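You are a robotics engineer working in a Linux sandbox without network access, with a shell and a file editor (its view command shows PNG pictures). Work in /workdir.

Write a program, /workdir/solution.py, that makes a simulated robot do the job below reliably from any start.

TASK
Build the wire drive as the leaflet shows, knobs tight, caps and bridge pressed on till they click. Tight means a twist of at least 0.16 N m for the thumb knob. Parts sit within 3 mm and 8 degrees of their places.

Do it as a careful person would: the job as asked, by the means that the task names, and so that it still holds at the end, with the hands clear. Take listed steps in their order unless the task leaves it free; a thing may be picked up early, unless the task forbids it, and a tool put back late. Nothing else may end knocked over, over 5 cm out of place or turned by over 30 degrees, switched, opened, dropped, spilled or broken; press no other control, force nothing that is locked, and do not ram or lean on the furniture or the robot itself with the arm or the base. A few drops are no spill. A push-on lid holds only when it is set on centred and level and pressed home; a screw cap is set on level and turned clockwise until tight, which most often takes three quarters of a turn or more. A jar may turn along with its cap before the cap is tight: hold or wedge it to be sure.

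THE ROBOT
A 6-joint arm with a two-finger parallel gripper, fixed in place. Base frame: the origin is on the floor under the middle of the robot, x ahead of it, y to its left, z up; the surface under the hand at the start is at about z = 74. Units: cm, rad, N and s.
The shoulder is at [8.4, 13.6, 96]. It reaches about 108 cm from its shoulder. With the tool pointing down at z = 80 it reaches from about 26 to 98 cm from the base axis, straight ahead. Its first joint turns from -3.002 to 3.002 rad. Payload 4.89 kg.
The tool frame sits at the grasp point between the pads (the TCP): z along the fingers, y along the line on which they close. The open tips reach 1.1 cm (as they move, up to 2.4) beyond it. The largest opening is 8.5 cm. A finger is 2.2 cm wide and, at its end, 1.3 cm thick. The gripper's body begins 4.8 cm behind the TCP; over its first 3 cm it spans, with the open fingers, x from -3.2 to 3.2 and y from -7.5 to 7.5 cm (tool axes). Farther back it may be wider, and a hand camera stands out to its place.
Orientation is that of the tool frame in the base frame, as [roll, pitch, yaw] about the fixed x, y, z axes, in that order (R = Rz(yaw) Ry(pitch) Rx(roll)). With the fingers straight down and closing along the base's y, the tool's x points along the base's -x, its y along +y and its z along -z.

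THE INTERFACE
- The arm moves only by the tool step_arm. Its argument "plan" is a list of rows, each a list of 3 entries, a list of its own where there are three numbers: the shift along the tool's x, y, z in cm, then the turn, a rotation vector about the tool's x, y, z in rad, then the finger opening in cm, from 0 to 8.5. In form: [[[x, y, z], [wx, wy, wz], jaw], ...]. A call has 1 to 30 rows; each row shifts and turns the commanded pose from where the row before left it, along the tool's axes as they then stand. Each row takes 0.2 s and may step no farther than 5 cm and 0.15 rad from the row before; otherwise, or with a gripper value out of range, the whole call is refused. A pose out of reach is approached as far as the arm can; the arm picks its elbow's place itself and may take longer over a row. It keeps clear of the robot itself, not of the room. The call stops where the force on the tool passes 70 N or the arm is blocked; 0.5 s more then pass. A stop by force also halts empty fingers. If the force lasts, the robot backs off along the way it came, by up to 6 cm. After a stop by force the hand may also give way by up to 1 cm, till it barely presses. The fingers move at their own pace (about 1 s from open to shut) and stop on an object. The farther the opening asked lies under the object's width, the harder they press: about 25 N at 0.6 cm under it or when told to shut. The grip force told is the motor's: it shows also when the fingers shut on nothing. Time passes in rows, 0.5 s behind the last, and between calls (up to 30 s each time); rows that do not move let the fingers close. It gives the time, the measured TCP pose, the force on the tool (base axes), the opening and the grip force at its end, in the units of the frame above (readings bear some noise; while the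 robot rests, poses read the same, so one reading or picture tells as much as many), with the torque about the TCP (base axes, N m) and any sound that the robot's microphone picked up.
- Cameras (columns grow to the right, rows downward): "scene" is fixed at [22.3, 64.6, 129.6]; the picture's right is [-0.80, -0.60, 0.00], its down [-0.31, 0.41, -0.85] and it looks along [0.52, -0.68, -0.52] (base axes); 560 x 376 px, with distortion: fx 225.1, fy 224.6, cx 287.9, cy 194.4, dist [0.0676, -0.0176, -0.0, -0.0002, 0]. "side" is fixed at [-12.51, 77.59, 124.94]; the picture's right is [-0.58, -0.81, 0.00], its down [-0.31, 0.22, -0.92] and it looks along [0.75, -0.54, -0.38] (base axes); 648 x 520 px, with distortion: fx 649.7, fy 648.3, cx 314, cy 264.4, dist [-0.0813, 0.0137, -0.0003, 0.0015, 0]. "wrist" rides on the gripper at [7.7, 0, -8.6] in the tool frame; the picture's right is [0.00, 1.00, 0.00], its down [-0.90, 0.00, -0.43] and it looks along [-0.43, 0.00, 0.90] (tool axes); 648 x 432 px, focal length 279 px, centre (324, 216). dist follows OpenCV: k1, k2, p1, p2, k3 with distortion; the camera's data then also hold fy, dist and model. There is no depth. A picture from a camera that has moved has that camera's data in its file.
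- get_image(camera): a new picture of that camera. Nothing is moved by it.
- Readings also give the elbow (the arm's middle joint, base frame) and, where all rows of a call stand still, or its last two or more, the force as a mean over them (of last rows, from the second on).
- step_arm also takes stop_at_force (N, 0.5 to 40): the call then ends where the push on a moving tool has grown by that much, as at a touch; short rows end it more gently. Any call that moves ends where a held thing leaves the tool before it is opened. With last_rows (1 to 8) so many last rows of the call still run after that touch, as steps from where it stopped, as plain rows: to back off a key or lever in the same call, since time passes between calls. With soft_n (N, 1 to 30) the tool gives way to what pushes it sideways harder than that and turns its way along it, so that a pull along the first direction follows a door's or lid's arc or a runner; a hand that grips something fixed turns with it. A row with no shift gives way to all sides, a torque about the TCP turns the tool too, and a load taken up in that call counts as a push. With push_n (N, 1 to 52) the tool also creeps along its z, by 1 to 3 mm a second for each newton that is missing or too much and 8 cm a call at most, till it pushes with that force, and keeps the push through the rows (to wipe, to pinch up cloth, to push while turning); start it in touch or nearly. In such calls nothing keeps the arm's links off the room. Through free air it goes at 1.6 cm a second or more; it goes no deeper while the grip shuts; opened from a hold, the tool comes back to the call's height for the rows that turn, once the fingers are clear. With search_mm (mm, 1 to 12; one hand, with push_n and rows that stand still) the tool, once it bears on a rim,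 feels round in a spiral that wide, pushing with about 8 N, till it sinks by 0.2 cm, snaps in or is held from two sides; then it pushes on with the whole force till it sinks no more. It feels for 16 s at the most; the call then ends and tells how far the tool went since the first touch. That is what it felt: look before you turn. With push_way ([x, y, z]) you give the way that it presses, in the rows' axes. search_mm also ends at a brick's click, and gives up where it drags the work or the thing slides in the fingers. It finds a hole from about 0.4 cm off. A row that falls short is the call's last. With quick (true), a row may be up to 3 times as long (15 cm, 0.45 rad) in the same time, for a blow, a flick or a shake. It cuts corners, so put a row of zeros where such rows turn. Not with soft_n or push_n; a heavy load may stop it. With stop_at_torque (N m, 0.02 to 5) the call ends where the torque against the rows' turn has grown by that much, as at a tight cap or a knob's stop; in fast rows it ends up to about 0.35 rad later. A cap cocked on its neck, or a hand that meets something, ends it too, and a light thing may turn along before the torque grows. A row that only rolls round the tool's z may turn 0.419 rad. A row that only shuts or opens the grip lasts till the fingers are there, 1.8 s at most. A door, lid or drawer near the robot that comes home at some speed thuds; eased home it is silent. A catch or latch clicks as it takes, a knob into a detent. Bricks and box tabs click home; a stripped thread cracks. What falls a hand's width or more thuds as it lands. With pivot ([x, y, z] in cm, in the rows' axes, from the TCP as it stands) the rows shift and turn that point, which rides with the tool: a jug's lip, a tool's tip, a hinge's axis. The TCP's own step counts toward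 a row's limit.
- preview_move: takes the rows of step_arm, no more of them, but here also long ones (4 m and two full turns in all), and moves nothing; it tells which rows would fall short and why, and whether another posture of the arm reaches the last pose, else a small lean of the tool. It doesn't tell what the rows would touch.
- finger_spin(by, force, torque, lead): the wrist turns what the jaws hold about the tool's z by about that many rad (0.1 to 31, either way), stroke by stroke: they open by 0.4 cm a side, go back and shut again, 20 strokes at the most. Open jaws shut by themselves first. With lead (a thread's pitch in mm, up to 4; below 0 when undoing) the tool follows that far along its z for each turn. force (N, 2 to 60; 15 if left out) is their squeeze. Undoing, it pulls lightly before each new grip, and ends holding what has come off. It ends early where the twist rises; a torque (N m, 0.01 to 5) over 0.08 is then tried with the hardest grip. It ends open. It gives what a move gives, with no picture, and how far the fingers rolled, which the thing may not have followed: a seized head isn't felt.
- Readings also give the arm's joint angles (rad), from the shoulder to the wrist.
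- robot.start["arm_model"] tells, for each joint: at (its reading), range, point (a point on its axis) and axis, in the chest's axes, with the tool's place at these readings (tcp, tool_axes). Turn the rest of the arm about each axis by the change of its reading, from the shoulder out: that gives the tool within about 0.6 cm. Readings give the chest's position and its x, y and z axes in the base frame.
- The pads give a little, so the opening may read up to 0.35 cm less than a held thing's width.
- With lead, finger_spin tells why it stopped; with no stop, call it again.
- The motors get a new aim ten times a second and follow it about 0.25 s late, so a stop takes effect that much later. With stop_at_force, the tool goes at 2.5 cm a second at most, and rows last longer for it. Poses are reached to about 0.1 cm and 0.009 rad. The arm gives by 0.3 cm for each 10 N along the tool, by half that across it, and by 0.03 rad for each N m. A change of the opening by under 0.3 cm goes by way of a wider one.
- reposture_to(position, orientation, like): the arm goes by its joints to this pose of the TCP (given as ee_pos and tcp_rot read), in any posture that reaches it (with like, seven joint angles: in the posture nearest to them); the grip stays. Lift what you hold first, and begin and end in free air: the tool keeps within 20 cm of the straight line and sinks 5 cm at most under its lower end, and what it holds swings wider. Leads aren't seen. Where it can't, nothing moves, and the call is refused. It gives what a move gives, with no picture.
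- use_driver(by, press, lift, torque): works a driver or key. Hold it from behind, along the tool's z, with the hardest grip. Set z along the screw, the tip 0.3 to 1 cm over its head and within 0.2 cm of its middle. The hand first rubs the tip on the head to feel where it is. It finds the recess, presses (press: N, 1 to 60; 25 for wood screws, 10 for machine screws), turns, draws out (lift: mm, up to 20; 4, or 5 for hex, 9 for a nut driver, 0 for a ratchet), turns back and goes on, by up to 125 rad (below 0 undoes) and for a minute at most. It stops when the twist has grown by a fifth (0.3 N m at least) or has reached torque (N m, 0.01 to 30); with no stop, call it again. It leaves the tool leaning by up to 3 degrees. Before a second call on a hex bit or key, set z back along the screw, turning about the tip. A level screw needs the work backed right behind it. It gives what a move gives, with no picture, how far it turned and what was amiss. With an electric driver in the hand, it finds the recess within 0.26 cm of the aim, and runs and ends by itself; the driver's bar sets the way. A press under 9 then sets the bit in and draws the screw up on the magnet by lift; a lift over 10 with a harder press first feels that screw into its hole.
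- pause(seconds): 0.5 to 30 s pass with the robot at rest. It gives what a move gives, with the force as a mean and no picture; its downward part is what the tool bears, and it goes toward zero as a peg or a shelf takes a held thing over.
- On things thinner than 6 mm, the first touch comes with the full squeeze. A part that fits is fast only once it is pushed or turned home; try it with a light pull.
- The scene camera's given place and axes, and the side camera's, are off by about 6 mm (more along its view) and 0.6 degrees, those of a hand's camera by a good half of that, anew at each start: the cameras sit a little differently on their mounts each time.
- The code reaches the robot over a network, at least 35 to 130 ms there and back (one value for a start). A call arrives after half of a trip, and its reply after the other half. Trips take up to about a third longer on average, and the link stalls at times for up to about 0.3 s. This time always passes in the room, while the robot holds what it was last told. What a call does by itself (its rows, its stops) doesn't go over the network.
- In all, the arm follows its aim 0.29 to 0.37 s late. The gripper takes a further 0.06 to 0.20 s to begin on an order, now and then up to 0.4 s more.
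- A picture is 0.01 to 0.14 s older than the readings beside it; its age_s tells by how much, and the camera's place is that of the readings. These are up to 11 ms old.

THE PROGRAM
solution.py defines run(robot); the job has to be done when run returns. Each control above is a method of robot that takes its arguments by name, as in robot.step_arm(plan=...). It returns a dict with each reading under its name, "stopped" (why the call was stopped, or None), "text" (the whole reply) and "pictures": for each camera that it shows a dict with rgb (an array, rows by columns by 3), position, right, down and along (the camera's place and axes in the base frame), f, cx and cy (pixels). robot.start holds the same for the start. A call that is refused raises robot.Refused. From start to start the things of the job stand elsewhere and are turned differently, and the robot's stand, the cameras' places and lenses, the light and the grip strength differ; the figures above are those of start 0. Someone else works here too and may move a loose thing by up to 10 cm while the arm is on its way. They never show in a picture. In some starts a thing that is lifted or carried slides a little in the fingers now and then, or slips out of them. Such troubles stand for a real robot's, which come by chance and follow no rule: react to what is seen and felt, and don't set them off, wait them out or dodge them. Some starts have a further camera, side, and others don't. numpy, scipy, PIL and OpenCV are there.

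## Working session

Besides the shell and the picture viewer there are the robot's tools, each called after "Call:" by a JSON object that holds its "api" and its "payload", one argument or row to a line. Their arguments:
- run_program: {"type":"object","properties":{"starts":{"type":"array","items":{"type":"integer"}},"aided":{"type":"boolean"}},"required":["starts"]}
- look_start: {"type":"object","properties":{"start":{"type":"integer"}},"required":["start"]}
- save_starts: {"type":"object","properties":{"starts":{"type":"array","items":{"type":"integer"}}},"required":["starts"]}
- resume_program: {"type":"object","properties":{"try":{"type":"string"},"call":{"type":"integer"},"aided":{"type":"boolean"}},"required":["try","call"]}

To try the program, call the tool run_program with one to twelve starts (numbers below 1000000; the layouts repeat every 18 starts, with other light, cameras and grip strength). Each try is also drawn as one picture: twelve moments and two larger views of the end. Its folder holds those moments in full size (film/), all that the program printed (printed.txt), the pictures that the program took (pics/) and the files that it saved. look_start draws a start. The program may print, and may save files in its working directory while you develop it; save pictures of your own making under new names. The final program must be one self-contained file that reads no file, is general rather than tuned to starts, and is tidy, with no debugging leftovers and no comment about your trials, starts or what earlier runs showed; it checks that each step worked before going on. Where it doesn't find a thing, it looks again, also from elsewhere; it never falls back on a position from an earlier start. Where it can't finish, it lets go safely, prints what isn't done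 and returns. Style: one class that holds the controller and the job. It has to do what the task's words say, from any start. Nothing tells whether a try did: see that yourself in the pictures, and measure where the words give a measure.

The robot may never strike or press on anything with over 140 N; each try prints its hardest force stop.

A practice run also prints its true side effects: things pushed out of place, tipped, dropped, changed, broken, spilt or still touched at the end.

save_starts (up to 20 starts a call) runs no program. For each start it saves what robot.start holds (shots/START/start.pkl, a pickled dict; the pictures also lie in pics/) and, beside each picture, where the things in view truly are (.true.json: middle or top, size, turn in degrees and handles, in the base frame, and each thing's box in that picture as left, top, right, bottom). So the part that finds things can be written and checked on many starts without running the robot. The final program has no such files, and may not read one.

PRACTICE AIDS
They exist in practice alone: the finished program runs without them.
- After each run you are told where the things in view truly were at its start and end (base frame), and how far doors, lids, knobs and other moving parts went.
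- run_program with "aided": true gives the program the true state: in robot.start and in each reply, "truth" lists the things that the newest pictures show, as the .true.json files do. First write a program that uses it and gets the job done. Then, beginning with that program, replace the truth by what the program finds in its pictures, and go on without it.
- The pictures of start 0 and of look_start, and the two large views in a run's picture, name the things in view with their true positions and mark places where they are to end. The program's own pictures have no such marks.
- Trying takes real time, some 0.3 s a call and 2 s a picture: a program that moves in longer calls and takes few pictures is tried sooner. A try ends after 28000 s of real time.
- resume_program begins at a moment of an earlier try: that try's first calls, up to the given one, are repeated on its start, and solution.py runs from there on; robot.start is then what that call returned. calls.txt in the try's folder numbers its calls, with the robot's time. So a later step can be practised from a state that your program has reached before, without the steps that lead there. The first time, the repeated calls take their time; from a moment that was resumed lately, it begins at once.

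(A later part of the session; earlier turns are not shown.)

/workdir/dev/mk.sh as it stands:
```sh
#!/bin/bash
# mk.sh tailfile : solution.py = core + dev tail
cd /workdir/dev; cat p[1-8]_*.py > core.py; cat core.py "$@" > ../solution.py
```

```bash
cd /workdir; cat dev/p4_look.py dev/p5_pick.py
```

```text
    # ------------------------------------------------------------ keeping clear

    def fixtures(self):
        """The shapes and poses of the housing, the leaflet and the parts that are mounted."""
        things = [(HOUSING, self.housing), (HOUSING_FOOT, self.housing), (LEAFLET_STAND, self.leaflet)]
        return [thing for thing in things if thing[1] is not None] + [(seat.kind, seat.frame) for seat in self.mounted]

    def obstacles(self, without=None):
        things = self.fixtures() + [(part.kind, part.frame) for part in self.loose if part is not without]
        return np.vstack([apply(frame, shape.points) for shape, frame in things])

    def clearance(self, hand, opening, points):
        """The least gap between points and the gripper or the wrist."""
        local = apply(inverse(hand), points)
        near = (np.abs(local[:, :2]) < 13).all(1) & (local[:, 2] < 5)
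        high = points[points[:, 2] > self.bench + 10]
        wrist = np.linalg.norm(high[:, None] - self.posture(hand).joints, axis=2).min(initial=16) - 7
        return min(wrist, gap_to(hand_boxes(opening), local[near]))

    def over(self, hand):
        """A pose at travelling height, above another as nearly as the arm can."""
        hand = raised(hand, max(0, self.bench + CRUISE - hand[2, 3]))
        inward = unit((self.arm.base - hand[:3, 3]) * (1, 1, 0))
        return next((shifted(hand, inward * by) for by in np.arange(0, 15, 0.5)
                     if self.posture(shifted(hand, inward * by)).spare > 0.3), hand)

    def path_gap(self, way):
        """The least gap between the leaflet and the hand, with what it holds, along a way."""
        points, gaps = apply(self.leaflet, LEAFLET_STAND.points), []
        for start, end in zip(map(self.coordinates, way), map(self.coordinates, way[1:])):
            count = 2 + int(np.linalg.norm((end - start) * (1, 1, 1, 10, 20, 20)) / 3)
            for point in np.linspace(start, end, count):
                hand = hand_pose(point[:3], point[3], point[4:])
                gaps.append(self.clearance(hand, self.jaw, points))
                if self.held:
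                    corners = apply(self.held.frame, self.held.kind.corners)
                    gaps.append(gap_to([np.c_[corners.min(0), corners.max(0)]], apply(inverse(hand), points)))
        return min(gaps)

    def travel(self, goal, jaw=None):
        """Goes up, across and down to a pose, passing in front of the leaflet."""
        if jaw is not None:
            self.jaw = jaw
        start, end = self.over(self.aim), self.over(goal)
        way = [start, end]
        if self.leaflet is not None:
            enough = min(3, self.path_gap([start, start]) - 0.3, self.path_gap([end, end]) - 0.3)
            for lane in np.arange(max(start[0, 3], end[0, 3]), 45, -4):
                if self.path_gap(way) >= enough:
                    break
                way = [start, *(shifted(hand, (min(0, lane - hand[0, 3]), 0, 0)) for hand in (start, end)), end]
        return self.move(*way, goal, rest=1)

    # ------------------------------------------------------------ looking

    def survey(self):
        """Finds the housing and the leaflet, calibrates the camera on the housing and lists the parts."""
        views = []
        self.move(raised(self.aim, max(0, self.bench + 33 - self.aim[2, 3])), jaw=0)
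        for turn in (0.0, 0.2, -0.2):
            for hand in self.survey_poses(turn):
                self.move(hand, rest=1)
                views.append(self.picture())
            self.tone = bench_tone(views)
            for view in views:
                view.colours = colours(view, self.tone)
            self.housing, self.leaflet = find_housing(views, self.bench), find_leaflet(views, self.bench)
            if self.housing is not None and self.leaflet is not None:
                break
        if self.housing is None:
            raise Trouble("the housing was not found")
        views += self.measure_housing()
        views = [make_view(view.picture, self.mount, view.opening) for view in views]
        if self.leaflet is not None:
            self.leaflet = refine(views, LEAFLET, self.leaflet, (1, 1, 0, 0, 0, 0.1), widths=(3, 2, 1.2, 0.8))
        for seat in self.seats:
            seat.frame = self.housing @ seat.place
        self.study(views)
        self.ground = ConvexHull(self.obstacles()[:, :2]).equations

    def measure_housing(self):
        views, ahead = [], yaw_of(self.housing) + PI / 2
        for x, distance, yaw, lean in ((0, 32, 0, (0, 0)), (-6, 19, -1.4, (0, 0)), (0, 26, -2.4, (0, 0)),
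                                       (4, 22, -0.7, (0, -0.3)), (-5, 21, 0, (0.35, 0)), (5, 21, 0.4, (-0.35, 0)),
                                       (6, 19, 1.6, (0, 0)), (0, 24, 2.6, (0, 0))):
            hand = self.viewpoint(apply(self.housing, (x, 0, 0)), distance, ahead + yaw, lean)
            if self.reachable(hand) and self.clearance(hand, 0, self.obstacles()) > 2.5:
                self.travel(hand)
                views.append(self.picture())
        self.housing, self.mount = calibrate(views, self.housing, self.mount)
        if agreement(views, HOUSING, self.housing) < 0.35:
            raise Trouble("the housing could not be measured")
        self.bench = self.housing[2, 3] - HOUSING_HEIGHT
        return views

    def study(self, views, toppled=False):
        """Brings the list of loose parts up to date with new pictures."""
        fixtures = self.fixtures()
        for view in views:
            view.colours, view.open = colours(view, self.tone), view.free.copy()
        for shape, frame in fixtures:
            rule_out(views, shape, frame)
        doubtful = []
        for part in self.loose:
            near = showing(views, middle_of(part))
            match, sight = overlap(near, part.kind, part.frame)
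            closer = near and distance_to(near[0], middle_of(part)) < min(CLOSE, 0.75 * part.distance)
            if sight > 0.7 and (match < 0.65 or closer):
                doubtful.append((part, match))
            else:
                rule_out(views, part.kind, part.frame)
        kinds = [kind for kind in KINDS if any(seat.kind is kind for seat in self.open_seats())]
        found = find_parts(views, self.bench, kinds, fixtures, toppled)
        for part, match in doubtful:
            if match < 0.4 or any(np.linalg.norm(middle_of(new) - middle_of(part)) < 2.5 for new in found):
                self.forget(part)
        self.loose += found

    def forget(self, part):
        self.loose = [other for other in self.loose if other is not part]

    def open_seats(self):
        return [seat for seat in self.seats if seat not in self.mounted]

    def look_at(self, spot, distance, bearings):
        """Pictures of a spot from those bearings that the arm can take, counted from its own."""
        views, out = [], unit((spot - self.arm.base)[:2])
        points = self.obstacles()
        for bearing in np.arctan2(out[1], out[0]) + np.array(bearings):
            hands = (self.viewpoint(spot, distance + back, bearing, lean * out[::-1] * (1, -1))
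                     for lean in (0, 0.25, 0.5, -0.3) for back in (0, 6))
            hand = next((hand for hand in hands if self.reachable(hand) and self.clearance(hand, 0, points) > 2), None)
            if hand is not None:
                self.travel(hand, jaw=0)
                views.append(self.picture())
        return views

    def search(self, kind):
        """Looks for a part near where one was lost, then all over the bench from ever new places."""
        if self.lost_at is not None:
            spot, self.lost_at = np.r_[self.lost_at[:2], self.bench], None
            for distance, bearings in ((24, (-0.9, 0.9)), (38, (-1.6, 0, 1.6))):
                self.study(self.look_at(spot, distance, bearings), toppled=True)
                if any(part.kind is kind for part in self.loose):
                    return
        for turn in (0.1, -0.15):
            self.travel(self.survey_poses(turn)[-1], jaw=0)
            views = []
            for hand in self.survey_poses(turn)[::-1]:
                self.move(hand, rest=1)
                views.append(self.picture())
            self.study(views, toppled=True)
            if any(part.kind is kind for part in self.loose):
                return
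        raise Trouble(f"no {kind.name} was found")

    # ------------------------------------------------------------ picking up

    def room_for(self, hand, width, points):
        """The widest opening with which the hand can come to a pose, and a mark for how much room it has."""
        if not (self.reachable(hand) and self.reachable(backed(hand, STAND_OFF), 0.5)):
            return None
        for margin in (1.4, 1.0, 0.7):
            gap = self.clearance(hand, width + margin, points)
            if gap > 0.3:
                return Record(opening=width + margin, mark=margin + min(gap, 1.0))
        return None

    def plan_mounting_grip(self, part, seat):
        """The best way to take an upright part so that it can go straight to its seat, or None."""
        if part.frame[2, 2] < 0.99:
            return None
        points, plans = self.obstacles(part), []
        for grip in seat.grips:
            if not self.reachable(seat.frame @ grip):
                continue
            for turn in np.arange(part.kind.symmetry) * 2 * PI / part.kind.symmetry:
                frame = part.frame @ pose(turn=turn)
                plan = self.room_for(frame @ grip, seat.width, points)
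                if plan:
                    rolls = [self.posture(hand).roll for hand in (self.aim, frame @ grip, seat.frame @ grip)]
                    plan.mark -= 0.1 * abs(rolls[1] - rolls[0]) + 0.05 * abs(rolls[2] - rolls[1])
                    plan.mark -= max(0, np.abs(rolls[1:]).max() - 2.3)
                    plan.turn, plan.grip, plan.width = pose(turn=turn), grip, seat.width
                    plan.flat = part.kind in FLAT_SIDED
                    plans.append(plan)
        return max(plans, key=lambda plan: plan.mark, default=None)

    def other_grips(self, part):
        """All poses of the hand, upright or leaning, in which it can close on a part as it lies."""
        own = apply(part.frame, part.kind.points)
        for pinch in part.kind.pinches:
            across, point = part.frame[:3, :3] @ pinch.axis, apply(part.frame, pinch.point)
            if abs(across[2]) > 0.12:
                continue
            across, reach = unit(across * (1, 1, 0)), finger_reach(pinch.width)
            for lean in (0, 0.2, -0.2, 0.35, -0.35, 0.5, -0.5, 0.65, -0.65, 0.8, -0.8):
                for depth in (0.7, 0.4, 0.15):
                    hand = hand_pose(point, np.arctan2(-across[0], across[1]), lean * across[:2])
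                    hand = backed(hand, reach - depth)
                    hand = raised(hand, max(0, self.bench + 0.3 - lowest(hand, pinch.width)))
                    inside = apply(inverse(hand), point)
                    if inside[2] < reach - 0.05 and abs(inside[0]) < 0.9 and gap_to(
                            finger_boxes(pinch.width + 0.3), apply(inverse(hand), own)) > 0.08:
                        yield Record(hand=hand, pinch=pinch, lean=lean, depth=reach - inside[2])
                        break

    def plan_shifting_grip(self, part):
        """The best way to take a part that is too far, too hemmed in or toppled, to set it down better."""
        points, plans = self.obstacles(part), []
        for grip in self.other_grips(part):
            plan = self.room_for(grip.hand, grip.pinch.width, points)
            if plan:
                plan.turn, plan.grip = np.eye(4), inverse(part.frame) @ grip.hand
                plan.width, plan.flat, plan.rest = grip.pinch.width, grip.pinch.flat, part.kind.rests[0]
                lever = np.linalg.norm(np.cross(middle_of(part) - grip.hand[:3, 3], grip.hand[:3, 1])[2])
                plan.mark += grip.depth - 1.5 * abs(grip.lean) - 0.05 * lever
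                plan.mark -= 0.1 * abs(self.posture(grip.hand).roll)
                plans.append(plan)
        return max(plans, key=lambda plan: plan.mark, default=None)

    def choose(self, seat):
        """A loose part for a seat and a plan for taking it."""
        parts = [part for part in self.loose if part.kind is seat.kind]
        if not parts:
            self.search(seat.kind)
            return self.choose(seat)
        parts.sort(key=lambda part: np.linalg.norm(middle_of(part) - self.aim[:3, 3]))
        for part in parts:
            plan = self.plan_mounting_grip(part, seat)
            if plan:
                plan.rest = None
                return part, plan
        for part in parts:
            plan = self.plan_shifting_grip(part)
            if plan:
                return part, plan
        raise Trouble(f"the {seat.kind.name} lies where the fingers cannot take it")

    def fetch(self, seat):
        """Looks closely at a part for a seat and takes it, first shifting it to a better place if need be."""
        view = None
        for _ in range(12):
            part, plan = self.choose(seat)
            hand = part.frame @ plan.turn @ plan.grip
            off = inverse(backed(hand, STAND_OFF)) @ self.hand
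            if view is None or np.linalg.norm(off[:3, 3]) > 1.2 or np.linalg.norm(rotvec(off)) > 0.3:
                self.travel(backed(hand, STAND_OFF), jaw=plan.opening)
                view = self.picture()
                self.look_over(part, view)
                continue
            self.grasp(part, plan)
            if plan.rest is None:
                return
            self.set_down(plan.rest)
            view = None
        raise Trouble(f"no good hold was found on the {seat.kind.name}")

    def look_over(self, part, view):
        """Measures a part from close by and notes what has changed round it."""
        self.lost_at = middle_of(part)
        if part.distance < CLOSE:
            frame = settle([view], part.kind, part.frame, self.fixtures(), 0.5)
            if agreement([view], part.kind, frame, self.fixtures()) > 0.6:
                part.frame = frame
            else:
                self.forget(part)
        self.study([view], toppled=part.frame[2, 2] < 0.99)

    def grasp(self, part, plan):
        frame = part.frame @ plan.turn
        hand = frame @ plan.grip
        self.move(backed(hand, STAND_OFF - 1), jaw=plan.opening)
        self.move(hand, stride=0.5, stop_at_force=6)
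        if (inverse(hand) @ self.hand)[2, 3] < -0.35:
            raise Trouble(f"the fingers met something on the way to the {part.kind.name}")
        self.servo(hand, 0.12, 2)
        self.move(jaw=plan.width - 1.0, rest=1)
        if abs(self.opening - plan.width) > 0.3 or self.reply["grip_force"] < 10:
            self.move(jaw=plan.opening, rest=1)
            raise Trouble(f"the fingers did not close on the {part.kind.name}")
        off = inverse(self.hand) @ hand
        within = pose((off[0, 3], 0, off[2, 3]), rotvec(off) * (0, 1, 0) if plan.flat else rotvec(off))
        self.forget(part)
        self.held = Record(kind=part.kind, frame=within @ inverse(plan.grip), width=self.opening, flat=plan.flat)
        self.move(raised(self.aim, 1.5), stride=1)

    def release(self, margin=0.6):
        """Opens a little and draws back along the fingers."""
        width, self.held = self.opening, None
        self.move(jaw=width + margin, rest=1)
        self.move(backed(self.aim, 3), stride=1)

    def free_place(self, rest):
        """A pose on the bench, well within reach and clear of everything, for the held part."""
        kind, points, here = self.held.kind, self.obstacles(), self.hand[:3, 3]
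        spots = block(np.arange(36, 100, 2.0), np.arange(-50, 80, 2.0), (self.bench,))
        spots = spots[(spots[:, :2] @ self.ground[:, :2].T + self.ground[:, 2]).max(1) < -2]
        reach = np.linalg.norm((spots - self.arm.base)[:, :2], axis=1)
        spots = spots[(reach > 45) & (reach < 88 - kind.radius)]
        room = KDTree(points[:, :2]).query(spots[:, :2])[0]
        cost = np.linalg.norm(spots - here, axis=1) - 12 * np.minimum(room, max(kind.radius + 2, 6.5))
        now = yaw_of(self.hand @ self.held.frame @ inverse(rest))
        for spot in spots[np.argsort(cost)][:150]:
            for turn in (0, 0.8, -0.8, 1.6, -1.6, 2.4, -2.4, PI):
                frame = pose(spot, now + turn) @ rest
                hand = frame @ inverse(self.held.frame)
                if self.reachable(hand, 3) and self.reachable(backed(hand, STAND_OFF), 3) \
                        and self.clearance(hand, self.opening + 1, points) > 1:
                    return frame
        raise Trouble(f"there is no free place for the {kind.name}")

    def set_down(self, rest):
        """Puts the held part on the bench, to be taken anew."""
        kind, frame = self.held.kind, self.free_place(rest)
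        hand = frame @ inverse(self.held.frame)
        spare = max(0, self.bench + 0.15 - lowest(hand, self.opening + 1))
        self.travel(raised(hand, spare + 2.5))
        self.move(raised(hand, spare - 0.1), stride=0.3, stop_at_force=3)
        self.loose.append(Record(kind=kind, frame=frame, distance=np.inf))
        self.release(1.0)
```

```bash
cd /workdir; cat dev/p6_mount.py dev/tail_log.py; cat dev/dbg.py
```

```text
    # ------------------------------------------------------------ mounting

    def check_hold(self):
        """Measures how the part sits in the fingers; True unless it has slid too far to be mounted."""
        held, views = self.held, [self.picture()]
        about, supposed = backed(self.hand, 0.6 - finger_reach(self.opening)), self.hand @ held.frame
        yaws = 0 if held.flat or held.kind.symmetry == ROUND else 0.05
        frame = refine(views, held.kind, supposed, (0.02, 0.01, 0, 0, 0, yaws), about=about)
        slid = sweep(views, held.kind, supposed, (0.6, 0, 0.5, 0, 0.2, 0), about=about)
        slid = refine(views, held.kind, slid, (0.3, 0.01, 0.3, 0, 0.1, yaws), about=about)
        marks = [agreement(views, held.kind, fit) for fit in (frame, slid)]
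        if marks[1] > marks[0] + 0.1:
            frame = slid
        held.frame = inverse(self.hand) @ frame
        return max(marks) > 0.45

    def height(self, seat):
        """How high the held part stands over its seat."""
        return (inverse(seat.frame) @ self.hand @ self.held.frame)[2, 3]

    def lower(self, seat):
        """Lowers the held part onto its seat; True once it is down."""
        goal = seat.frame @ inverse(self.held.frame)
        self.servo(raised(goal, seat.entry + 0.25), 0.05)
        stop = seat.depth if seat.kind is PRESSURE_ROLL else seat.depth - 0.4
        for force in (8, 12):
            self.move(raised(self.aim, stop - self.height(seat)), stride=0.25, stop_at_force=force)
            if self.height(seat) < seat.depth + 0.17:
                return True
        return False

    def feel_in(self, seat):
        """Feels round for the way in from where the part stands; True once it is down."""
        self.send(self.still(3), push_n=8, search_mm=3)
        return self.height(seat) < seat.depth + 0.17

    def insert(self, seat):
        self.clicked = False
        self.travel(raised(seat.frame @ inverse(self.held.frame), seat.entry + 0.8))
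        for attempt in range(4):
            if not self.check_hold():
                break
            if self.lower(seat) or attempt and self.feel_in(seat):
                return
            if seat.kind in SNAPPING and self.height(seat) < seat.entry - 0.3:
                return
            self.move(raised(self.aim, seat.entry + 0.8 - self.height(seat)), stride=0.6, rest=1)
        raise Trouble(f"the {seat.kind.name} did not go onto its seat")

    def press_home(self, seat):
        for force in (10, 14, 18):
            if self.clicked:
                return
            self.send(self.still(5), push_n=force)
        if not self.clicked:
            raise Trouble(f"the {seat.kind.name} did not click")

    def screw_tight(self, seat):
        grip, self.held = inverse(self.held.frame), None
        for _ in range(4):
            self.read(self.robot.finger_spin(by=20, force=15, torque=KNOB_TWIST, lead=1))
            self.aim = self.hand.copy()
            self.jaw = self.opening
            if "twist" in (self.reply["stopped"] or ""):
                return
            place = apply(seat.frame, (0, 0, grip[2, 3] + 0.3))
            self.servo(hand_pose(place, yaw_and_lean(self.hand)[0]), 0.08)
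        raise Trouble("the thumb knob did not come tight")

    def seating(self, seat, views):
        """How far above and how far turned from its seat a part is seen, and how surely."""
        others = [thing for thing in self.fixtures()[3:] if thing[1] is not seat.frame]
        turns = 0.15 if seat.kind.radius > 4.5 else 0
        frame = sweep(views, seat.kind, raised(seat.frame, 0.6), (0, 0, 0.9, 0, 0, turns), others, seat.frame, 19)
        frame = refine(views, seat.kind, frame, (0.03, 0.03, 0.3, 0, 0, turns), others, seat.frame)
        off = inverse(seat.frame) @ frame
        return Record(height=off[2, 3], turn=yaw_of(off), mark=agreement(views, seat.kind, frame, others))

    def mount_part(self, seat):
        self.fetch(seat)
        self.insert(seat)
        if seat.kind is KNOB:
            self.screw_tight(seat)
            self.move(backed(self.aim, 3), stride=1)
        else:
            if seat.kind in SNAPPING:
                self.press_home(seat)
            self.release()
        self.move(backed(self.aim, 2.5), rest=1)
        self.seating(seat, [self.picture()])
        self.mounted.append(seat)

    def recover(self):
        if self.held:
            self.move(raised(self.aim, 4), stride=1)
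            self.set_down(self.held.kind.rests[0])
        else:
            self.move(backed(self.aim, 4), stride=1)

    def build(self):
        self.survey()
        for seat in self.seats:
            for attempt in range(5):
                try:
                    if attempt:
                        self.recover()
                    self.mount_part(seat)
                    break
                except Trouble as trouble:
                    print(trouble)
            else:
                return
        self.move(self.over(self.aim))


# ======== development logging ========
import pickle, time, functools, traceback
np.set_printoptions(suppress=True, linewidth=250, precision=2)
LOG=open('log.txt','w'); DEPTH=[0]; B=[None]
def log(*a): print(' '*DEPTH[0]+' '.join(str(x) for x in a),file=LOG,flush=True)
def short(x):
    if isinstance(x,Record):
        if hasattr(x,'entry'): return f'<{x.kind.name} {x.place[0,3]:.1f}>'
        if hasattr(x,'kind'): return f'<{x.kind.name} {apply(x.frame,x.kind.middle).round(1)} up{x.frame[2,2]:.1f} m{getattr(x,"mark",0):.2f}>'
        if hasattr(x,'name'): return x.name
        if hasattr(x,'picture'): return f'pic{x.picture.get("n")}'
        return '{'+' '.join(f'{k}={v:.2f}' for k,v in vars(x).items() if isinstance(v,float))+'}'
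    if isinstance(x,(list,tuple)): return '['+' '.join(short(y) for y in x[:20])+']'
    if isinstance(x,np.ndarray): return str(x[:3,3].round(1) if x.ndim==2 else x.round(1))
    return f'{x:.2f}' if isinstance(x,float) else str(x)
class Link:
    def __init__(s,robot): s.r=robot; s.start=robot.start; s.n=0; s.truth=[]; s.Refused=robot.Refused
    def __getattr__(s,name):
        def call(**k):
            r=getattr(s.r,name)(**k); s.n+=1; b=B[0]
            if name=='get_image':
                s.truth=r.get('truth',[]); p=r['pictures'][k['camera']]; p['n']=s.n
                PICS[s.n]=dict(opening=b.opening,hand=b.hand,held=b.held and (b.held.kind.name,b.held.frame.copy()),truth=s.truth)
            elif r.get('stopped') or 'heard' in r or 'out of reach' in r['text'] or set(k)-{'plan','stop_at_force'}:
                h=''
                if b.held and getattr(b,'cur',None):
                    hand=pose(r["ee_pos"],Rotation.from_euler("xyz",r["tcp_rot"]).as_rotvec()); h=(inverse(b.cur.frame)@hand@b.held.frame)[:3,3]
                st=(r.get('stopped') or '')
                st='touch' if 'changed by as much' in st else st[:110]
                log('.',s.n,name,{a:v for a,v in k.items() if a!='plan'},h,'F',r['ft_force'],'w',r['width'],st,[l[:150] for l in r['text'].split('\n') if l.split(':')[0] not in ('time','ee_pos','tcp_rot','ft_force','wrist_torque','width','grip_force','joint angles','elbow','chest position','chest axes','stops so far','stopped','mean force') and not l.startswith(('joints allow','stopped in'))] or '')
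            return r
        return call
PICS={}
def truth_of(b,kind,near):
    T=[t for t in b.robot.truth if t['name']==kind.name]
    return min(T,key=lambda t:np.linalg.norm(np.array(t['centre'])-near)) if T else None
def truth_off(b,kind,frame,ref):
    c=apply(frame,(kind.corners.min(0)+kind.corners.max(0))/2); t=truth_of(b,kind,c)
    if not t: return ''
    a=np.degrees(wrap(np.radians(t['yaw']+90*(kind is TENSIONER))-yaw_of(frame),2*PI/kind.symmetry))
    return f"TRUE{ref[:3,:3].T@(np.array(t['centre'])-c)} yaw{a if kind.symmetry<ROUND else 0:.0f} tilt{t['tilt']}"
_agreement=agreement; MARKS=[]
def agreement(*a,**k):
    MARKS.append(_agreement(*a,**k)); return MARKS[-1]
def wrapm(name):
    f=getattr(WireDriveBuilder,name)
    def g(b,*a,**k):
        if name=='mount_part': b.cur=a[0]; log('#',b.robot.n,short(a),'t',b.reply['time'],'cpu',round(time.process_time()))
        if name in('search','set_down','recover','right','retake'): log(name,short(a))
        before=list(b.loose); h0=b.held and b.held.frame.copy(); DEPTH[0]+=1
        try: r=f(b,*a,**k)
        except Trouble as e:
            if not hasattr(e,'told'): e.told=1; log('!!',b.robot.n,name,e,b.hand[:3,3])
            raise
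        finally: DEPTH[0]-=1
        if name=='study':
            new=[p for p in b.loose if p not in before]; gone=[p for p in before if p not in b.loose]
            same=[(p,q) for p in new for q in gone if p.kind is q.kind and np.linalg.norm(middle_of(p)-middle_of(q))<0.4]
            new=[p for p in new if all(p is not x for x,_ in same)]; gone=[p for p in gone if all(p is not x for _,x in same)]
            if new or gone: log('study',short(a[0][:1]),'+',short(new) if len(new)<8 else f'{len(new)} minmark {min(p.mark for p in new):.2f}','-',short(gone))
        if name=='survey': log('housing',b.housing[:3,3],b.mount[:3,3]); pickle.dump(dict(housing=b.housing,leaflet=b.leaflet,mount=b.mount,tone=b.tone),open('cal.pkl','wb'))
        if name=='grasp': log('grasp',short(a[0]),short(a[1]),'lean',np.linalg.norm(yaw_and_lean(b.hand)[1]).round(2),'w',b.opening,truth_off(b,a[0].kind,a[0].frame,b.hand))
        if name=='check_hold': log('hold',b.robot.n,r,np.array(MARKS[-2:]),(b.held.frame-h0)[:3,3],rotvec(b.held.frame@inverse(h0)),truth_off(b,b.held.kind,b.hand@b.held.frame,b.hand))
        if name in('lower','feel_in'): log(name,r,(inverse(a[0].frame)@b.hand@b.held.frame)[:3,3])
        if name=='seating': log('seating',short(a),short(r),truth_off(b,a[0].kind,a[0].frame,b.housing))
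        return r
    setattr(WireDriveBuilder,name,g)
for n in 'mount_part search set_down recover study survey grasp check_hold lower feel_in seating fetch insert press_home screw_tight right retake'.split():
    if hasattr(WireDriveBuilder,n): wrapm(n)
def run(robot):
    b=WireDriveBuilder(Link(robot)); B[0]=b
    try: b.build()
    except Exception: log(traceback.format_exc()); raise
    finally:
        log('END',len(b.mounted),'t',b.reply['time'],'cpu',round(time.process_time())); pickle.dump(PICS,open('pics.pkl','wb'))
import sys,pickle,cv2,numpy as np
sys.path.insert(0,'/workdir/dev')
np.set_printoptions(suppress=True, linewidth=200, precision=3)
def gam(im,g=0.6): return (255*(np.clip(im,0,255)/255.)**g).astype(np.uint8)
def overlay(G,view,items,size=(480,360),pad=14,others=(),full=False):
    E=[G.edges_in(view,s,f,others,2) for s,f in items]; E=[e for e in E if e]
    P=np.vstack([G.project(view,G.apply(f,s.corners)) for s,f in items])
    lo=np.clip(P.min(0)-pad,0,[600,400]);hi=np.clip(P.max(0)+pad,40,[648,432])
    if full: lo=np.zeros(2);hi=np.array([648,432.])
    k=min(size[0]/(hi-lo)[0],size[1]/(hi-lo)[1]); c=(lo+hi)/2
    M=np.array([[-k,0,size[0]/2+k*c[0]],[0,-k,size[1]/2+k*c[1]]])
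    im=cv2.warpAffine(gam(view.image)[:,:,::-1].copy(),M,size,flags=cv2.INTER_CUBIC)
    for e in E:
        for p,r in zip(e.pixels@M[:,:2].T+M[:,2],e.rim):
            cv2.circle(im,(int(p[0]*16),int(p[1]*16)),14,(0,255,0) if r else (255,255,0),-1,cv2.LINE_AA,4)
    return im
def label(im,t):
    cv2.putText(im,t,(3,14),0,0.45,(0,0,0),3); cv2.putText(im,t,(3,14),0,0.45,(255,255,255),1); return im
def sheet(ims,n,name='/workdir/a.png'):
    ims=list(ims)
    while len(ims)%n: ims.append(np.zeros_like(ims[0]))
    cv2.imwrite(name,np.vstack([np.hstack(ims[i:i+n]) for i in range(0,len(ims),n)]))
def solidfit(G,groups,shape):
    """per solid: shifts of the six bounding faces"""
    for k,c in enumerate(list(shape.solids)+list(shape.holes)):
        lo,hi=c.min(0),c.max(0); A=[];b=[];w=[]
        for views,frame in groups:
            for e in G.gather(views,shape,frame,(),6):
                o,s=G.nearest_edges(e,2.0); m=shape.owner[e.ids]==k
                t=(shape.points[e.ids][m]-lo)/np.maximum(hi-lo,1e-6); sl=e.slope[m]@frame[:3,:3]
                A.append(np.c_[sl*(1-t),sl*t]);b.append(o[m]);w.append(s[m]**2)
        A=np.vstack(A);b=np.concatenate(b);w=np.concatenate(w);x=np.zeros(6)
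        for wd in (2,1.2,0.8,0.6,0.5,0.5):
            ww=w/(1+((b-A@x)/wd)**2)**2; x=np.linalg.solve(A.T*ww@A+np.eye(6)*30,A.T*ww@b)
        print(k,len(b),'lo',lo.round(2),'hi',hi.round(2),'-> lo',(lo+x[:3]).round(2),'hi',(hi+x[3:]).round(2))
import json,glob
def loadpic(f):
    j=json.load(open(f[:-4]+'.json')); j['rgb']=cv2.imread(f)[:,:,::-1].copy(); return j
def paint(c):
    return (255*np.clip(c['red'][...,None]*[0,0,1]+c['blue'][...,None]*[1,.3,0]+c['green'][...,None]*[0,1,0]+c['yellow'][...,None]*[0,1,1]+c['grey'][...,None]*[.6,.6,.6]+c['pale'][...,None]*[.4,.4,.4],0,1)).astype(np.uint8)
```

```bash
cd /workdir; bash dev/mk.sh tail_log.py; python -c "import solution" ; rm -f log.txt; ls
```

```text
a.png
b.png
dev
m0.png
m1.png
pics
runs
shots
solution.py
start0
```

Call:
{"api": "run_program", "payload": {
  "starts": [18,19],
  "aided": true
}}

```text
start 18: the program ran to its end; ended at 905 s after 364 calls; force stops 0; side effects: none; picture: runs/011_start18/film.png
truly, at the start (base frame, cm): inlet guide middle [74.4, 53.7, 75.3], turned -41.0 degrees; middle guide middle [63.3, 2.7, 75.3], turned -35.0 degrees; outlet guide middle [74.5, 19.0, 75.3], turned 164.0 degrees; drive roll middle [44.7, 41.6, 74.6], turned -28.0 degrees; left red arm middle [73.4, 30.6, 75.7], turned 8.0 degrees; pressure roll middle [63.2, 52.4, 74.6], turned -133.0 degrees; tensioner middle [58.0, 45.1, 74.9], turned 90.0 degrees; drive roll middle [47.5, -12.1, 74.6], turned 169.0 degrees; right red arm middle [49.1, 25.4, 75.7], turned 57.0 degrees; pressure roll middle [76.8, -6.3, 74.6], turned 83.0 degrees; tensioner middle [70.7, -20.9, 74.9], turned 161.0 degrees; thumb knob middle [85.1, 47.3, 75.0], turned -97.0 degrees; yellow cap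 middle [60.6, 37.6, 74.6], turned -60.0 degrees; thumb knob middle [56.3, -7.5, 75.0], turned 23.0 degrees; yellow cap middle [58.6, -2.8, 74.6], turned -95.0 degrees; green bridge middle [78.2, 43.1, 74.8], turned -159.0 degrees
truly, at the end (base frame, cm): inlet guide middle [61.7, 29.9, 78.3], turned -90.0 degrees; middle guide middle [61.7, 20.0, 78.3], turned -90.0 degrees; outlet guide middle [61.7, 10.1, 78.3], turned 90.0 degrees; drive roll middle [59.6, 15.5, 78.6], turned -28.0 degrees; left red arm middle [64.3, 25.0, 78.7], turned -90.0 degrees; pressure roll middle [63.7, 15.6, 78.9], turned -60.0 degrees; tensioner middle [64.3, 28.7, 79.6], turned -90.0 degrees; drive roll middle [59.6, 24.5, 78.6], turned -150.0 degrees; right red arm middle [64.1, 15.1, 79.0], turned -92.0 degrees; pressure roll middle [63.8, 24.5, 78.6], turned 58.0 degrees; tensioner middle [64.3, 11.4, 80.0], turned -89.0 degrees; thumb knob middle [59.7, 15.5, 80.2], turned -141.0 degrees; yellow cap middle [63.8, 15.6, 80.2], turned -100.0 degrees; thumb knob middle [59.6, 24.5, 80.2], turned 118.0 degrees; yellow cap middle [63.8, 24.5, 79.9], turned 6.0 degrees; green bridge middle [64.5, 20.0, 79.7], turned -90.0 degrees

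start 19: the program ran to its end; ended at 1760 s after 544 calls; force stops 2, the hardest at 80 N; side effects: none; picture: runs/011_start19/film.png
truly, at the start (base frame, cm): inlet guide middle [78.0, 18.2, 75.3], turned -89.0 degrees; middle guide middle [72.9, -12.5, 75.3], turned 163.0 degrees; outlet guide middle [51.7, -25.6, 75.3], turned -123.0 degrees; drive roll middle [62.1, 48.4, 74.6], turned 12.0 degrees; left red arm middle [73.9, 34.7, 75.7], turned 95.0 degrees; pressure roll middle [64.4, 31.3, 74.6], turned 110.0 degrees; tensioner middle [52.7, 33.7, 74.9], turned -68.0 degrees; drive roll middle [52.3, -6.5, 74.6], turned -56.0 degrees; right red arm middle [83.0, -20.4, 75.7], turned -87.0 degrees; pressure roll middle [63.3, -43.8, 74.6], turned -47.0 degrees; tensioner middle [58.2, -37.7, 74.9], turned -96.0 degrees; thumb knob middle [67.8, 55.7, 75.0], turned 135.0 degrees; thumb knob middle [49.9, 10.0, 75.0], turned -100.0 degrees; yellow cap middle [75.1, -17.3, 74.6], turned 119.0 degrees; green bridge middle [79.6, 40.2, 74.8], turned -113.0 degrees
truly, at the end (base frame, cm): inlet guide middle [66.6, 19.8, 78.2], turned -92.0 degrees; middle guide middle [66.7, 10.0, 78.3], turned -90.0 degrees; outlet guide middle [66.7, 0.1, 78.3], turned 90.0 degrees; drive roll middle [64.7, 5.5, 78.6], turned -30.0 degrees; left red arm middle [73.9, 34.7, 75.7], turned 95.0 degrees; pressure roll middle [64.4, 31.3, 74.6], turned 110.0 degrees; tensioner middle [52.7, 33.7, 74.9], turned -68.0 degrees; drive roll middle [64.7, 14.5, 78.6], turned -31.0 degrees; right red arm middle [83.0, -20.4, 75.7], turned -87.0 degrees; pressure roll middle [63.3, -43.8, 74.6], turned -47.0 degrees; tensioner middle [58.2, -37.7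, 74.9], turned -96.0 degrees; thumb knob middle [64.7, 14.5, 80.2], turned 60.0 degrees; thumb knob middle [68.6, 14.1, 78.2], turned -55.0 degrees; yellow cap middle [75.1, -17.3, 74.6], turned 119.0 degrees; green bridge middle [79.6, 40.2, 74.8], turned -113.0 degrees
the thumb knob did not come tight
no thumb knob was found
no thumb knob was found
no thumb knob was found
no thumb knob was found
no thumb knob was found
```

```bash
cd /workdir; cut -c1-260 runs/011_start18/log.txt
```

```text
 study [pic3] + 16 minmark 1.43 - []
housing [61.77 20.   76.98] [0.09 0.17 0.01]
# 31 [<inlet guide -11.2>] t 54.6 cpu 34
  grasp <inlet guide [73.8 54.2 75.4] up1.0 m1.87> {opening=2.60 mark=2.37 width=1.20} lean 0.0 w 1.21 TRUE[-0.01  0.03 -0.02] yaw0 tilt0
  hold 40 True [0.65 0.88] [-0.1  -0.01  0.27] [ 0.   -0.03  0.  ] TRUE[ 0.01 -0.05 -0.09] yaw-0 tilt0
   . 42 step_arm {'stop_at_force': 8} [-0.05 -0.04 -0.03] F [-3.7, -1.4, 2.2] w 1.21 touch 
  lower True [-0.05 -0.04 -0.03]
 seating [<inlet guide -11.2> [pic46]] {height=-0.00 turn=-0.00 mark=0.86} TRUE[ 0.02 -0.06  0.02] yaw-0 tilt0
# 46 [<middle guide 0.0>] t 100.2 cpu 35
  grasp <middle guide [63.3  2.7 75.4] up1.0 m1.65> {opening=2.60 mark=1.94 width=1.20} lean 0.0 w 1.22 TRUE[ 0.03 -0.   -0.02] yaw-0 tilt0
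  hold 55 True [0.89 0.89] [-0.02 -0.01  0.  ] [0. 0. 0.] TRUE[0.04 0.03 0.  ] yaw-0 tilt1
   . 58 step_arm {'stop_at_force': 8} [-0.01 -0.03  0.32] F [-0.4, -1.1, 0.6] w 1.22 touch 
   . 59 step_arm {'stop_at_force': 12} [-0.02 -0.03  0.33] F [0.3, -2.4, 0.6] w 1.22 touch 
  lower False [-0.02 -0.03  0.33]
  hold 61 True [0.88 0.89] [0.02 0.01 0.  ] [-0. -0. -0.] TRUE[ 0.02 -0.05 -0.04] yaw0 tilt0
   . 65 step_arm {'stop_at_force': 8} [-0.   -0.02  0.  ] F [-0.6, -0.8, 1.3] w 1.22 touch 
  lower True [-0.   -0.02  0.  ]
 seating [<middle guide 0.0> [pic69]] {height=-0.00 turn=0.00 mark=0.88} TRUE[-0.   -0.07  0.02] yaw-0 tilt0
# 69 [<outlet guide 11.2>] t 131.8 cpu 37
  grasp <outlet guide [75.3 18.8 75.4] up1.0 m1.84> {opening=2.60 mark=1.78 width=1.20} lean 0.0 w 1.18 TRUE[ 0.07  0.02 -0.02] yaw-0 tilt0
  hold 78 True [0.88 0.87] [-0.01  0.01  0.  ] [-0. -0. -0.] TRUE[ 0.06 -0.06 -0.  ] yaw-0 tilt0
   . 80 step_arm {'stop_at_force': 8} [0.04 0.01 0.  ] F [0.6, -1.0, 0.8] w 1.18 touch 
  lower True [0.04 0.01 0.  ]
 seating [<outlet guide 11.2> [pic84]] {height=-0.17 turn=0.00 mark=0.89} TRUE[-0.02 -0.07  0.02] yaw-0 tilt0
# 84 [<drive roll -4.5>] t 156.0 cpu 39
  grasp <drive roll [ 47.5 -12.2  74.6] up1.0 m1.67> {opening=5.34 mark=2.40 width=3.94} lean 0.0 w 3.98 TRUE[ 0.05 -0.06 -0.02] yaw1 tilt0
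  hold 93 True [0.73 0.73] [ 0.01  0.   -0.  ] [ 0.  0. -0.] TRUE[ 0.05  0.   -0.01] yaw-0 tilt0
   . 96 step_arm {'stop_at_force': 8} [-0.01 -0.02  0.01] F [0.9, 0.0, 1.3] w 3.98 touch 
  lower True [-0.01 -0.02  0.01]
 seating [<drive roll -4.5> [pic100]] {height=-0.12 turn=0.00 mark=0.87} TRUE[-0.01 -0.06  0.02] yaw-0 tilt0
# 100 [<drive roll 4.5>] t 179.6 cpu 41
  grasp <drive roll [44.7 41.6 74.6] up1.0 m1.71> {opening=5.34 mark=2.36 width=3.94} lean 0.0 w 4.01 TRUE[ 0.04 -0.03 -0.02] yaw1 tilt0
  hold 109 True [0.75 0.78] [-0.  0. -0.] [-0.  0.  0.] TRUE[-0.02 -0.03 -0.03] yaw1 tilt0
   . 114 step_arm {'stop_at_force': 8} [-0.01 -0.01 -0.  ] F [0.7, -0.3, 1.7] w 4.01 touch 
  lower True [-0.01 -0.01 -0.  ]
 seating [<drive roll 4.5> [pic118]] {height=-0.08 turn=0.00 mark=0.78} TRUE[-0.01 -0.06  0.02] yaw2 tilt0
# 118 [<thumb knob -4.5>] t 204.6 cpu 42
  grasp <thumb knob [56.3 -7.5 75.1] up1.0 m1.82> {opening=3.88 mark=2.33 width=2.48} lean 0.0 w 2.46 TRUE[0.01 0.03 0.  ] yaw0 tilt0
  hold 127 True [0.73 0.78] [ 0. -0. -0.] [-0.  0.  0.] TRUE[ 0.02  0.01 -0.05] yaw0 tilt0
   . 132 step_arm {'stop_at_force': 8} [-0.01 -0.03  0.61] F [-0.6, 0.8, 0.4] w 2.46 touch 
  lower True [-0.01 -0.03  0.61]
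  . 133 finger_spin {'by': 20, 'force': 15, 'torque': 0.22, 'lead': 1}  F [0.1, 0.3, -0.1] w 3.62  ['fingers rolled: 18.151', 'strokes: 7']
  . 134 finger_spin {'by': 20, 'force': 15, 'torque': 0.22, 'lead': 1}  F [-0.1, 0.4, -0.8] w 3.73  ['fingers rolled: 15.708', 'strokes: 6']
  . 136 finger_spin {'by': 20, 'force': 15, 'torque': 0.22, 'lead': 1}  F [0.0, -0.2, 0.0] w 3.73 the twist at the wrist rose to the torque asked for ['fingers rolled: 3.944', 'strokes: 4']
 seating [<thumb knob -4.5> [pic139]] {height=-0.05 turn=0.00 mark=0.86} TRUE[-0.01 -0.06 -0.  ] yaw0 tilt0
# 139 [<thumb knob 4.5>] t 396.1 cpu 43
  grasp <thumb knob [85.1 47.3 75.1] up1.0 m1.76> {opening=3.88 mark=2.77 width=2.48} lean 0.2 w 2.46 TRUE[ 0.02  0.02 -0.  ] yaw0 tilt0
  set_down [[0. 0. 0.]]
  grasp <thumb knob [76.2 50.2 75.1] up1.0 m1.80> {opening=3.88 mark=2.39 width=2.48} lean 0.01 w 2.49 TRUE[-0.    0.04  0.  ] yaw0 tilt0
  hold 160 True [0.68 0.76] [ 0. -0. -0.] [-0. -0. -0.] TRUE[ 0.01 -0.01 -0.1 ] yaw0 tilt0
   . 166 step_arm {'stop_at_force': 8} [-0.01 -0.02  0.59] F [0.1, 0.8, 0.2] w 2.49 touch 
  lower True [-0.01 -0.02  0.59]
  . 167 finger_spin {'by': 20, 'force': 15, 'torque': 0.22, 'lead': 1}  F [0.4, 0.2, 0.4] w 3.72  ['fingers rolled: 18.326', 'strokes: 7']
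  . 172 finger_spin {'by': 20, 'force': 15, 'torque': 0.22, 'lead': 1}  F [-0.3, 0.0, 0.0] w 3.59  ['fingers rolled: 15.708', 'strokes: 6']
  . 174 finger_spin {'by': 20, 'force': 15, 'torque': 0.22, 'lead': 1}  F [-0.4, 0.3, -0.2] w 3.74 the twist at the wrist rose to the torque asked for ['fingers rolled: 3.927', 'strokes: 4']
 seating [<thumb knob 4.5> [pic177]] {height=-0.03 turn=0.00 mark=0.89} TRUE[-0.01  0.04 -0.  ] yaw0 tilt0
# 177 [<left red arm -1.3>] t 613.4 cpu 48
  grasp <left red arm [73.  30.6 74.7] up1.0 m1.89> {opening=2.38 mark=2.32 width=0.98} lean 0.0 w 1.01 TRUE[ 0.02  0.01 -0.03] yaw0 tilt0
  hold 186 True [0.78 0.84] [-0. -0. -0.] [-0.  0. -0.] TRUE[-0.03  0.02 -0.05] yaw-0 tilt0
   . 190 step_arm {'stop_at_force': 8} [ 0.03 -0.04 -0.01] F [0.9, 0.2, 0.9] w 1.01 touch 
  lower True [ 0.03 -0.04 -0.01]
 seating [<left red arm -1.3> [pic194]] {height=0.01 turn=0.00 mark=0.82} TRUE[-0.    0.    0.03] yaw1 tilt0
# 194 [<right red arm 1.3>] t 640.5 cpu 49
  grasp <right red arm [49.3 25.8 74.7] up1.0 m1.86> {opening=2.38 mark=2.26 width=0.98} lean 0.0 w 0.99 TRUE[-0.02  0.05 -0.03] yaw-0 tilt0
  hold 202 True [0.85 0.86] [-0.03  0.   -0.  ] [ 0. -0. -0.] TRUE[ 0.08 -0.03  0.  ] yaw-0 tilt0
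   . 205 step_arm {'stop_at_force': 8} [-0.05 -0.09  0.34] F [0.7, 0.3, 0.4] w 0.99 touch 
   . 206 step_arm {'stop_at_force': 12} [-0.08 -0.08  0.24] F [-0.6, 0.3, 2.5] w 1.03 touch 
  lower False [-0.08 -0.08  0.24]
  hold 208 True [0.79 0.79] [-0.14 -0.03 -0.  ] [0.   0.   0.04] TRUE[ 0.04 -0.03 -0.11] yaw-1 tilt1
   . 210 step_arm {'stop_at_force': 8} [-0.07  0.05  0.36] F [0.1, -0.5, 1.4] w 1.01 touch 
   . 211 step_arm {'stop_at_force': 12} [-0.06  0.08  0.24] F [0.2, -0.9, 2.7] w 1.05 touch 
  lower False [-0.06  0.08  0.24]
   . 212 step_arm {'push_n': 8, 'search_mm': 3} [-0.07 -0.03  0.08] F [0.9, -0.9, 0.2] w 0.97 stopped in row 3: it sank and bears again, or is held from two sides; the commanded pose is now the measured o ['the tool went since the first touch: [-0.03, 0.09, -0
  feel_in True [-0.07 -0.03  0.08]
 seating [<right red arm 1.3> [pic216]] {height=0.15 turn=-0.03 mark=0.69} TRUE[-0.1  -0.2   0.33] yaw-4 tilt4
# 216 [<green bridge 0.0>] t 689.4 cpu 50
  grasp <green bridge [78.3 43.1 74.8] up1.0 m1.97> {opening=5.60 mark=2.33 width=4.20} lean 0.0 w 4.19 TRUE[ 0.05 -0.05  0.01] yaw0 tilt0
  hold 225 True [0.76 0.9 ] [-0.2  -0.    0.25] [-0.    0.01 -0.  ] TRUE[ 0.19 -0.03 -0.27] yaw0 tilt0
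   . 228 step_arm {'stop_at_force': 8} [ 0.16 -0.1   0.93] F [0.1, 0.3, 1.1] w 4.19 touch 
   . 229 step_arm {'stop_at_force': 12} [ 0.16 -0.08  0.93] F [0.1, -0.2, 1.7] w 4.19 touch 
  lower False [ 0.16 -0.08  0.93]
  hold 231 True [0.92 0.95] [0.03 0.   0.  ] [ 0. -0.  0.] TRUE[ 0.25 -0.03 -0.29] yaw0 tilt0
   . 234 step_arm {'stop_at_force': 8} [-0.    0.19 -0.22] F [4.7, 2.5, 3.7] w 4.19  ['heard: snap']
  lower True [-0.    0.19 -0.22]
 seating [<green bridge 0.0> [pic238]] {height=0.09 turn=0.00 mark=0.86} TRUE[-0.    0.    0.09] yaw-0 tilt0
# 238 [<pressure roll -4.5>] t 719.6 cpu 50
  grasp <pressure roll [76.8 -6.3 74.6] up1.0 m1.89> {opening=5.36 mark=2.36 width=3.96} lean 0.0 w 3.84 TRUE[-0.03  0.01 -0.02] yaw0 tilt0
  hold 247 True [0.87 0.9 ] [ 0.03 -0.   -0.  ] [ 0. -0. -0.] TRUE[ 0.05 -0.01  0.04] yaw0 tilt0
   . 249 step_arm {'stop_at_force': 8} [-0.15  0.19  2.1 ] F [0.1, -0.4, 1.4] w 3.8 touch 
   . 250 step_arm {'stop_at_force': 12} [-0.15  0.23  2.1 ] F [0.4, 0.4, 0.2] w 3.8 touch 
  lower False [-0.15  0.23  2.1 ]
  hold 252 True [0.83 0.86] [-0.  0. -0.] [-0. -0.  0.] TRUE[ 0.02  0.04 -0.04] yaw0 tilt0
  lower True [ 0.01 -0.09  1.15]
 seating [<pressure roll -4.5> [pic259]] {height=-0.09 turn=0.00 mark=0.90} TRUE[-0.   -0.08  0.02] yaw0 tilt0
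# 259 [<pressure roll 4.5>] t 748.4 cpu 53
  grasp <pressure roll [63.2 52.4 74.6] up1.0 m1.98> {opening=5.36 mark=2.31 width=3.96} lean 0.0 w 3.84 TRUE[ 0.01  0.04 -0.02] yaw0 tilt0
  hold 268 True [0.93 0.95] [-0.  0. -0.] [-0.  0. -0.] TRUE[ 0.02  0.02 -0.04] yaw0 tilt0
   . 274 step_arm {'stop_at_force': 8} [0.01 0.   2.41] F [-0.4, 0.6, 0.9] w 3.81 touch 
   . 275 step_arm {'stop_at_force': 12} [-0.03 -0.04  2.39] F [0.2, 0.8, 0.2] w 3.81 touch 
  lower False [-0.03 -0.04  2.39]
  hold 277 True [0.87 0.91] [-0.02 -0.    0.  ] [-0. -0. -0.] TRUE[ 0.03  0.01 -0.09] yaw0 tilt1
   . 279 step_arm {'stop_at_force': 8} [-0.01 -0.02  2.39] F [0.5, 0.3, 0.0] w 3.81 touch 
   . 280 step_arm {'stop_at_force': 12} [0.01 0.01 2.39] F [1.1, 0.4, 1.8] w 3.81 touch 
  lower False [0.01 0.01 2.39]
   . 281 step_arm {'push_n': 8, 'search_mm': 3} [-0.16 -0.12  0.83] F [1.8, 1.1, 0.1] w 3.81 stopped in row 3: it sank and bears again, or is held from two sides; the commanded pose is now the measured o ['the tool went since the first touch: [-0.08, 0.14, -1.
  feel_in True [-0.16 -0.12  0.83]
 seating [<pressure roll 4.5> [pic285]] {height=0.65 turn=0.00 mark=0.32} TRUE[-0.1  -0.08  0.32] yaw0 tilt4
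# 285 [<yellow cap -4.5>] t 786.0 cpu 54
  grasp <yellow cap [58.7 -2.8 74.8] up1.0 m1.94> {opening=3.28 mark=2.34 width=1.88} lean 0.0 w 1.88 TRUE[0.06 0.01 0.03] yaw0 tilt0
  hold 294 True [0.88 0.71] [-0.  0.  0.] [-0. -0.  0.] TRUE[ 0.02  0.05 -0.  ] yaw0 tilt0
   . 300 step_arm {'stop_at_force': 8} [0.03 0.07 0.75] F [0.6, 0.4, -1.1] w 1.88 touch 
   . 301 step_arm {'stop_at_force': 12} [ 0.03  0.07 -0.06] F [-0.9, 0.0, 7.6] w 1.88  ['heard: snap']
  lower True [ 0.03  0.07 -0.06]
 seating [<yellow cap -4.5> [pic305]] {height=-0.06 turn=0.00 mark=0.90} TRUE[-0.    0.02  0.02] yaw0 tilt0
# 305 [<yellow cap 4.5>] t 813.5 cpu 56
  grasp <yellow cap [60.6 37.6 74.8] up1.0 m1.86> {opening=3.28 mark=2.36 width=1.88} lean 0.0 w 1.87 TRUE[-0.02 -0.04  0.03] yaw0 tilt0
  hold 315 True [0.89 0.87] [ 0. -0. -0.] [0. 0. 0.] TRUE[ 0.03 -0.05 -0.05] yaw0 tilt0
   . 321 step_arm {'stop_at_force': 8} [-0.12  0.02  0.98] F [-0.8, -0.3, -0.9] w 1.87 touch 
   . 322 step_arm {'stop_at_force': 12} [-0.17 -0.06  0.3 ] F [-1.0, 1.4, -0.2] w 1.87 touch ['heard: snap']
  lower False [-0.17 -0.06  0.3 ]
 seating [<yellow cap 4.5> [pic326]] {height=0.55 turn=0.00 mark=0.48} TRUE[-0.2  -0.08  0.32] yaw0 tilt4
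# 326 [<tensioner -8.6>] t 844.4 cpu 61
  grasp <tensioner [56.8 45.1 74.9] up1.0 m1.57> {opening=3.02 mark=1.89 width=1.62} lean 0.0 w 1.68 TRUE[-0.07 -0.04 -0.03] yaw0 tilt0
  hold 335 True [0.69 0.81] [-0.05 -0.    0.09] [ 0.   -0.04  0.01] TRUE[-0.04  0.01  0.12] yaw0 tilt0
   . 341 step_arm {'stop_at_force': 8} [-0.01  0.03 -0.03] F [-0.4, -0.2, 0.6] w 1.68 touch 
  lower True [-0.01  0.03 -0.03]
 seating [<tensioner -8.6> [pic345]] {height=0.08 turn=0.01 mark=0.85} TRUE[-0.1   0.03  0.07] yaw-0 tilt0
# 345 [<tensioner 8.6>] t 876.1 cpu 62
  grasp <tensioner [ 70.3 -22.1  74.9] up1.0 m1.53> {opening=3.02 mark=2.32 width=1.62} lean 0.0 w 1.67 TRUE[-0.04 -0.02 -0.03] yaw0 tilt0
  hold 354 True [0.83 0.86] [0.01 0.   0.  ] [-0.    0.    0.01] TRUE[-0.09 -0.02 -0.06] yaw-0 tilt0
   . 359 step_arm {'stop_at_force': 8} [-0.1  -0.02  0.06] F [-0.8, -0.8, 0.3] w 1.67 touch 
  lower True [-0.1  -0.02  0.06]
 seating [<tensioner 8.6> [pic363]] {height=-0.03 turn=0.00 mark=0.75} TRUE[-0.    0.03  0.47] yaw1 tilt4
END 16 t 905.0 cpu 62
```

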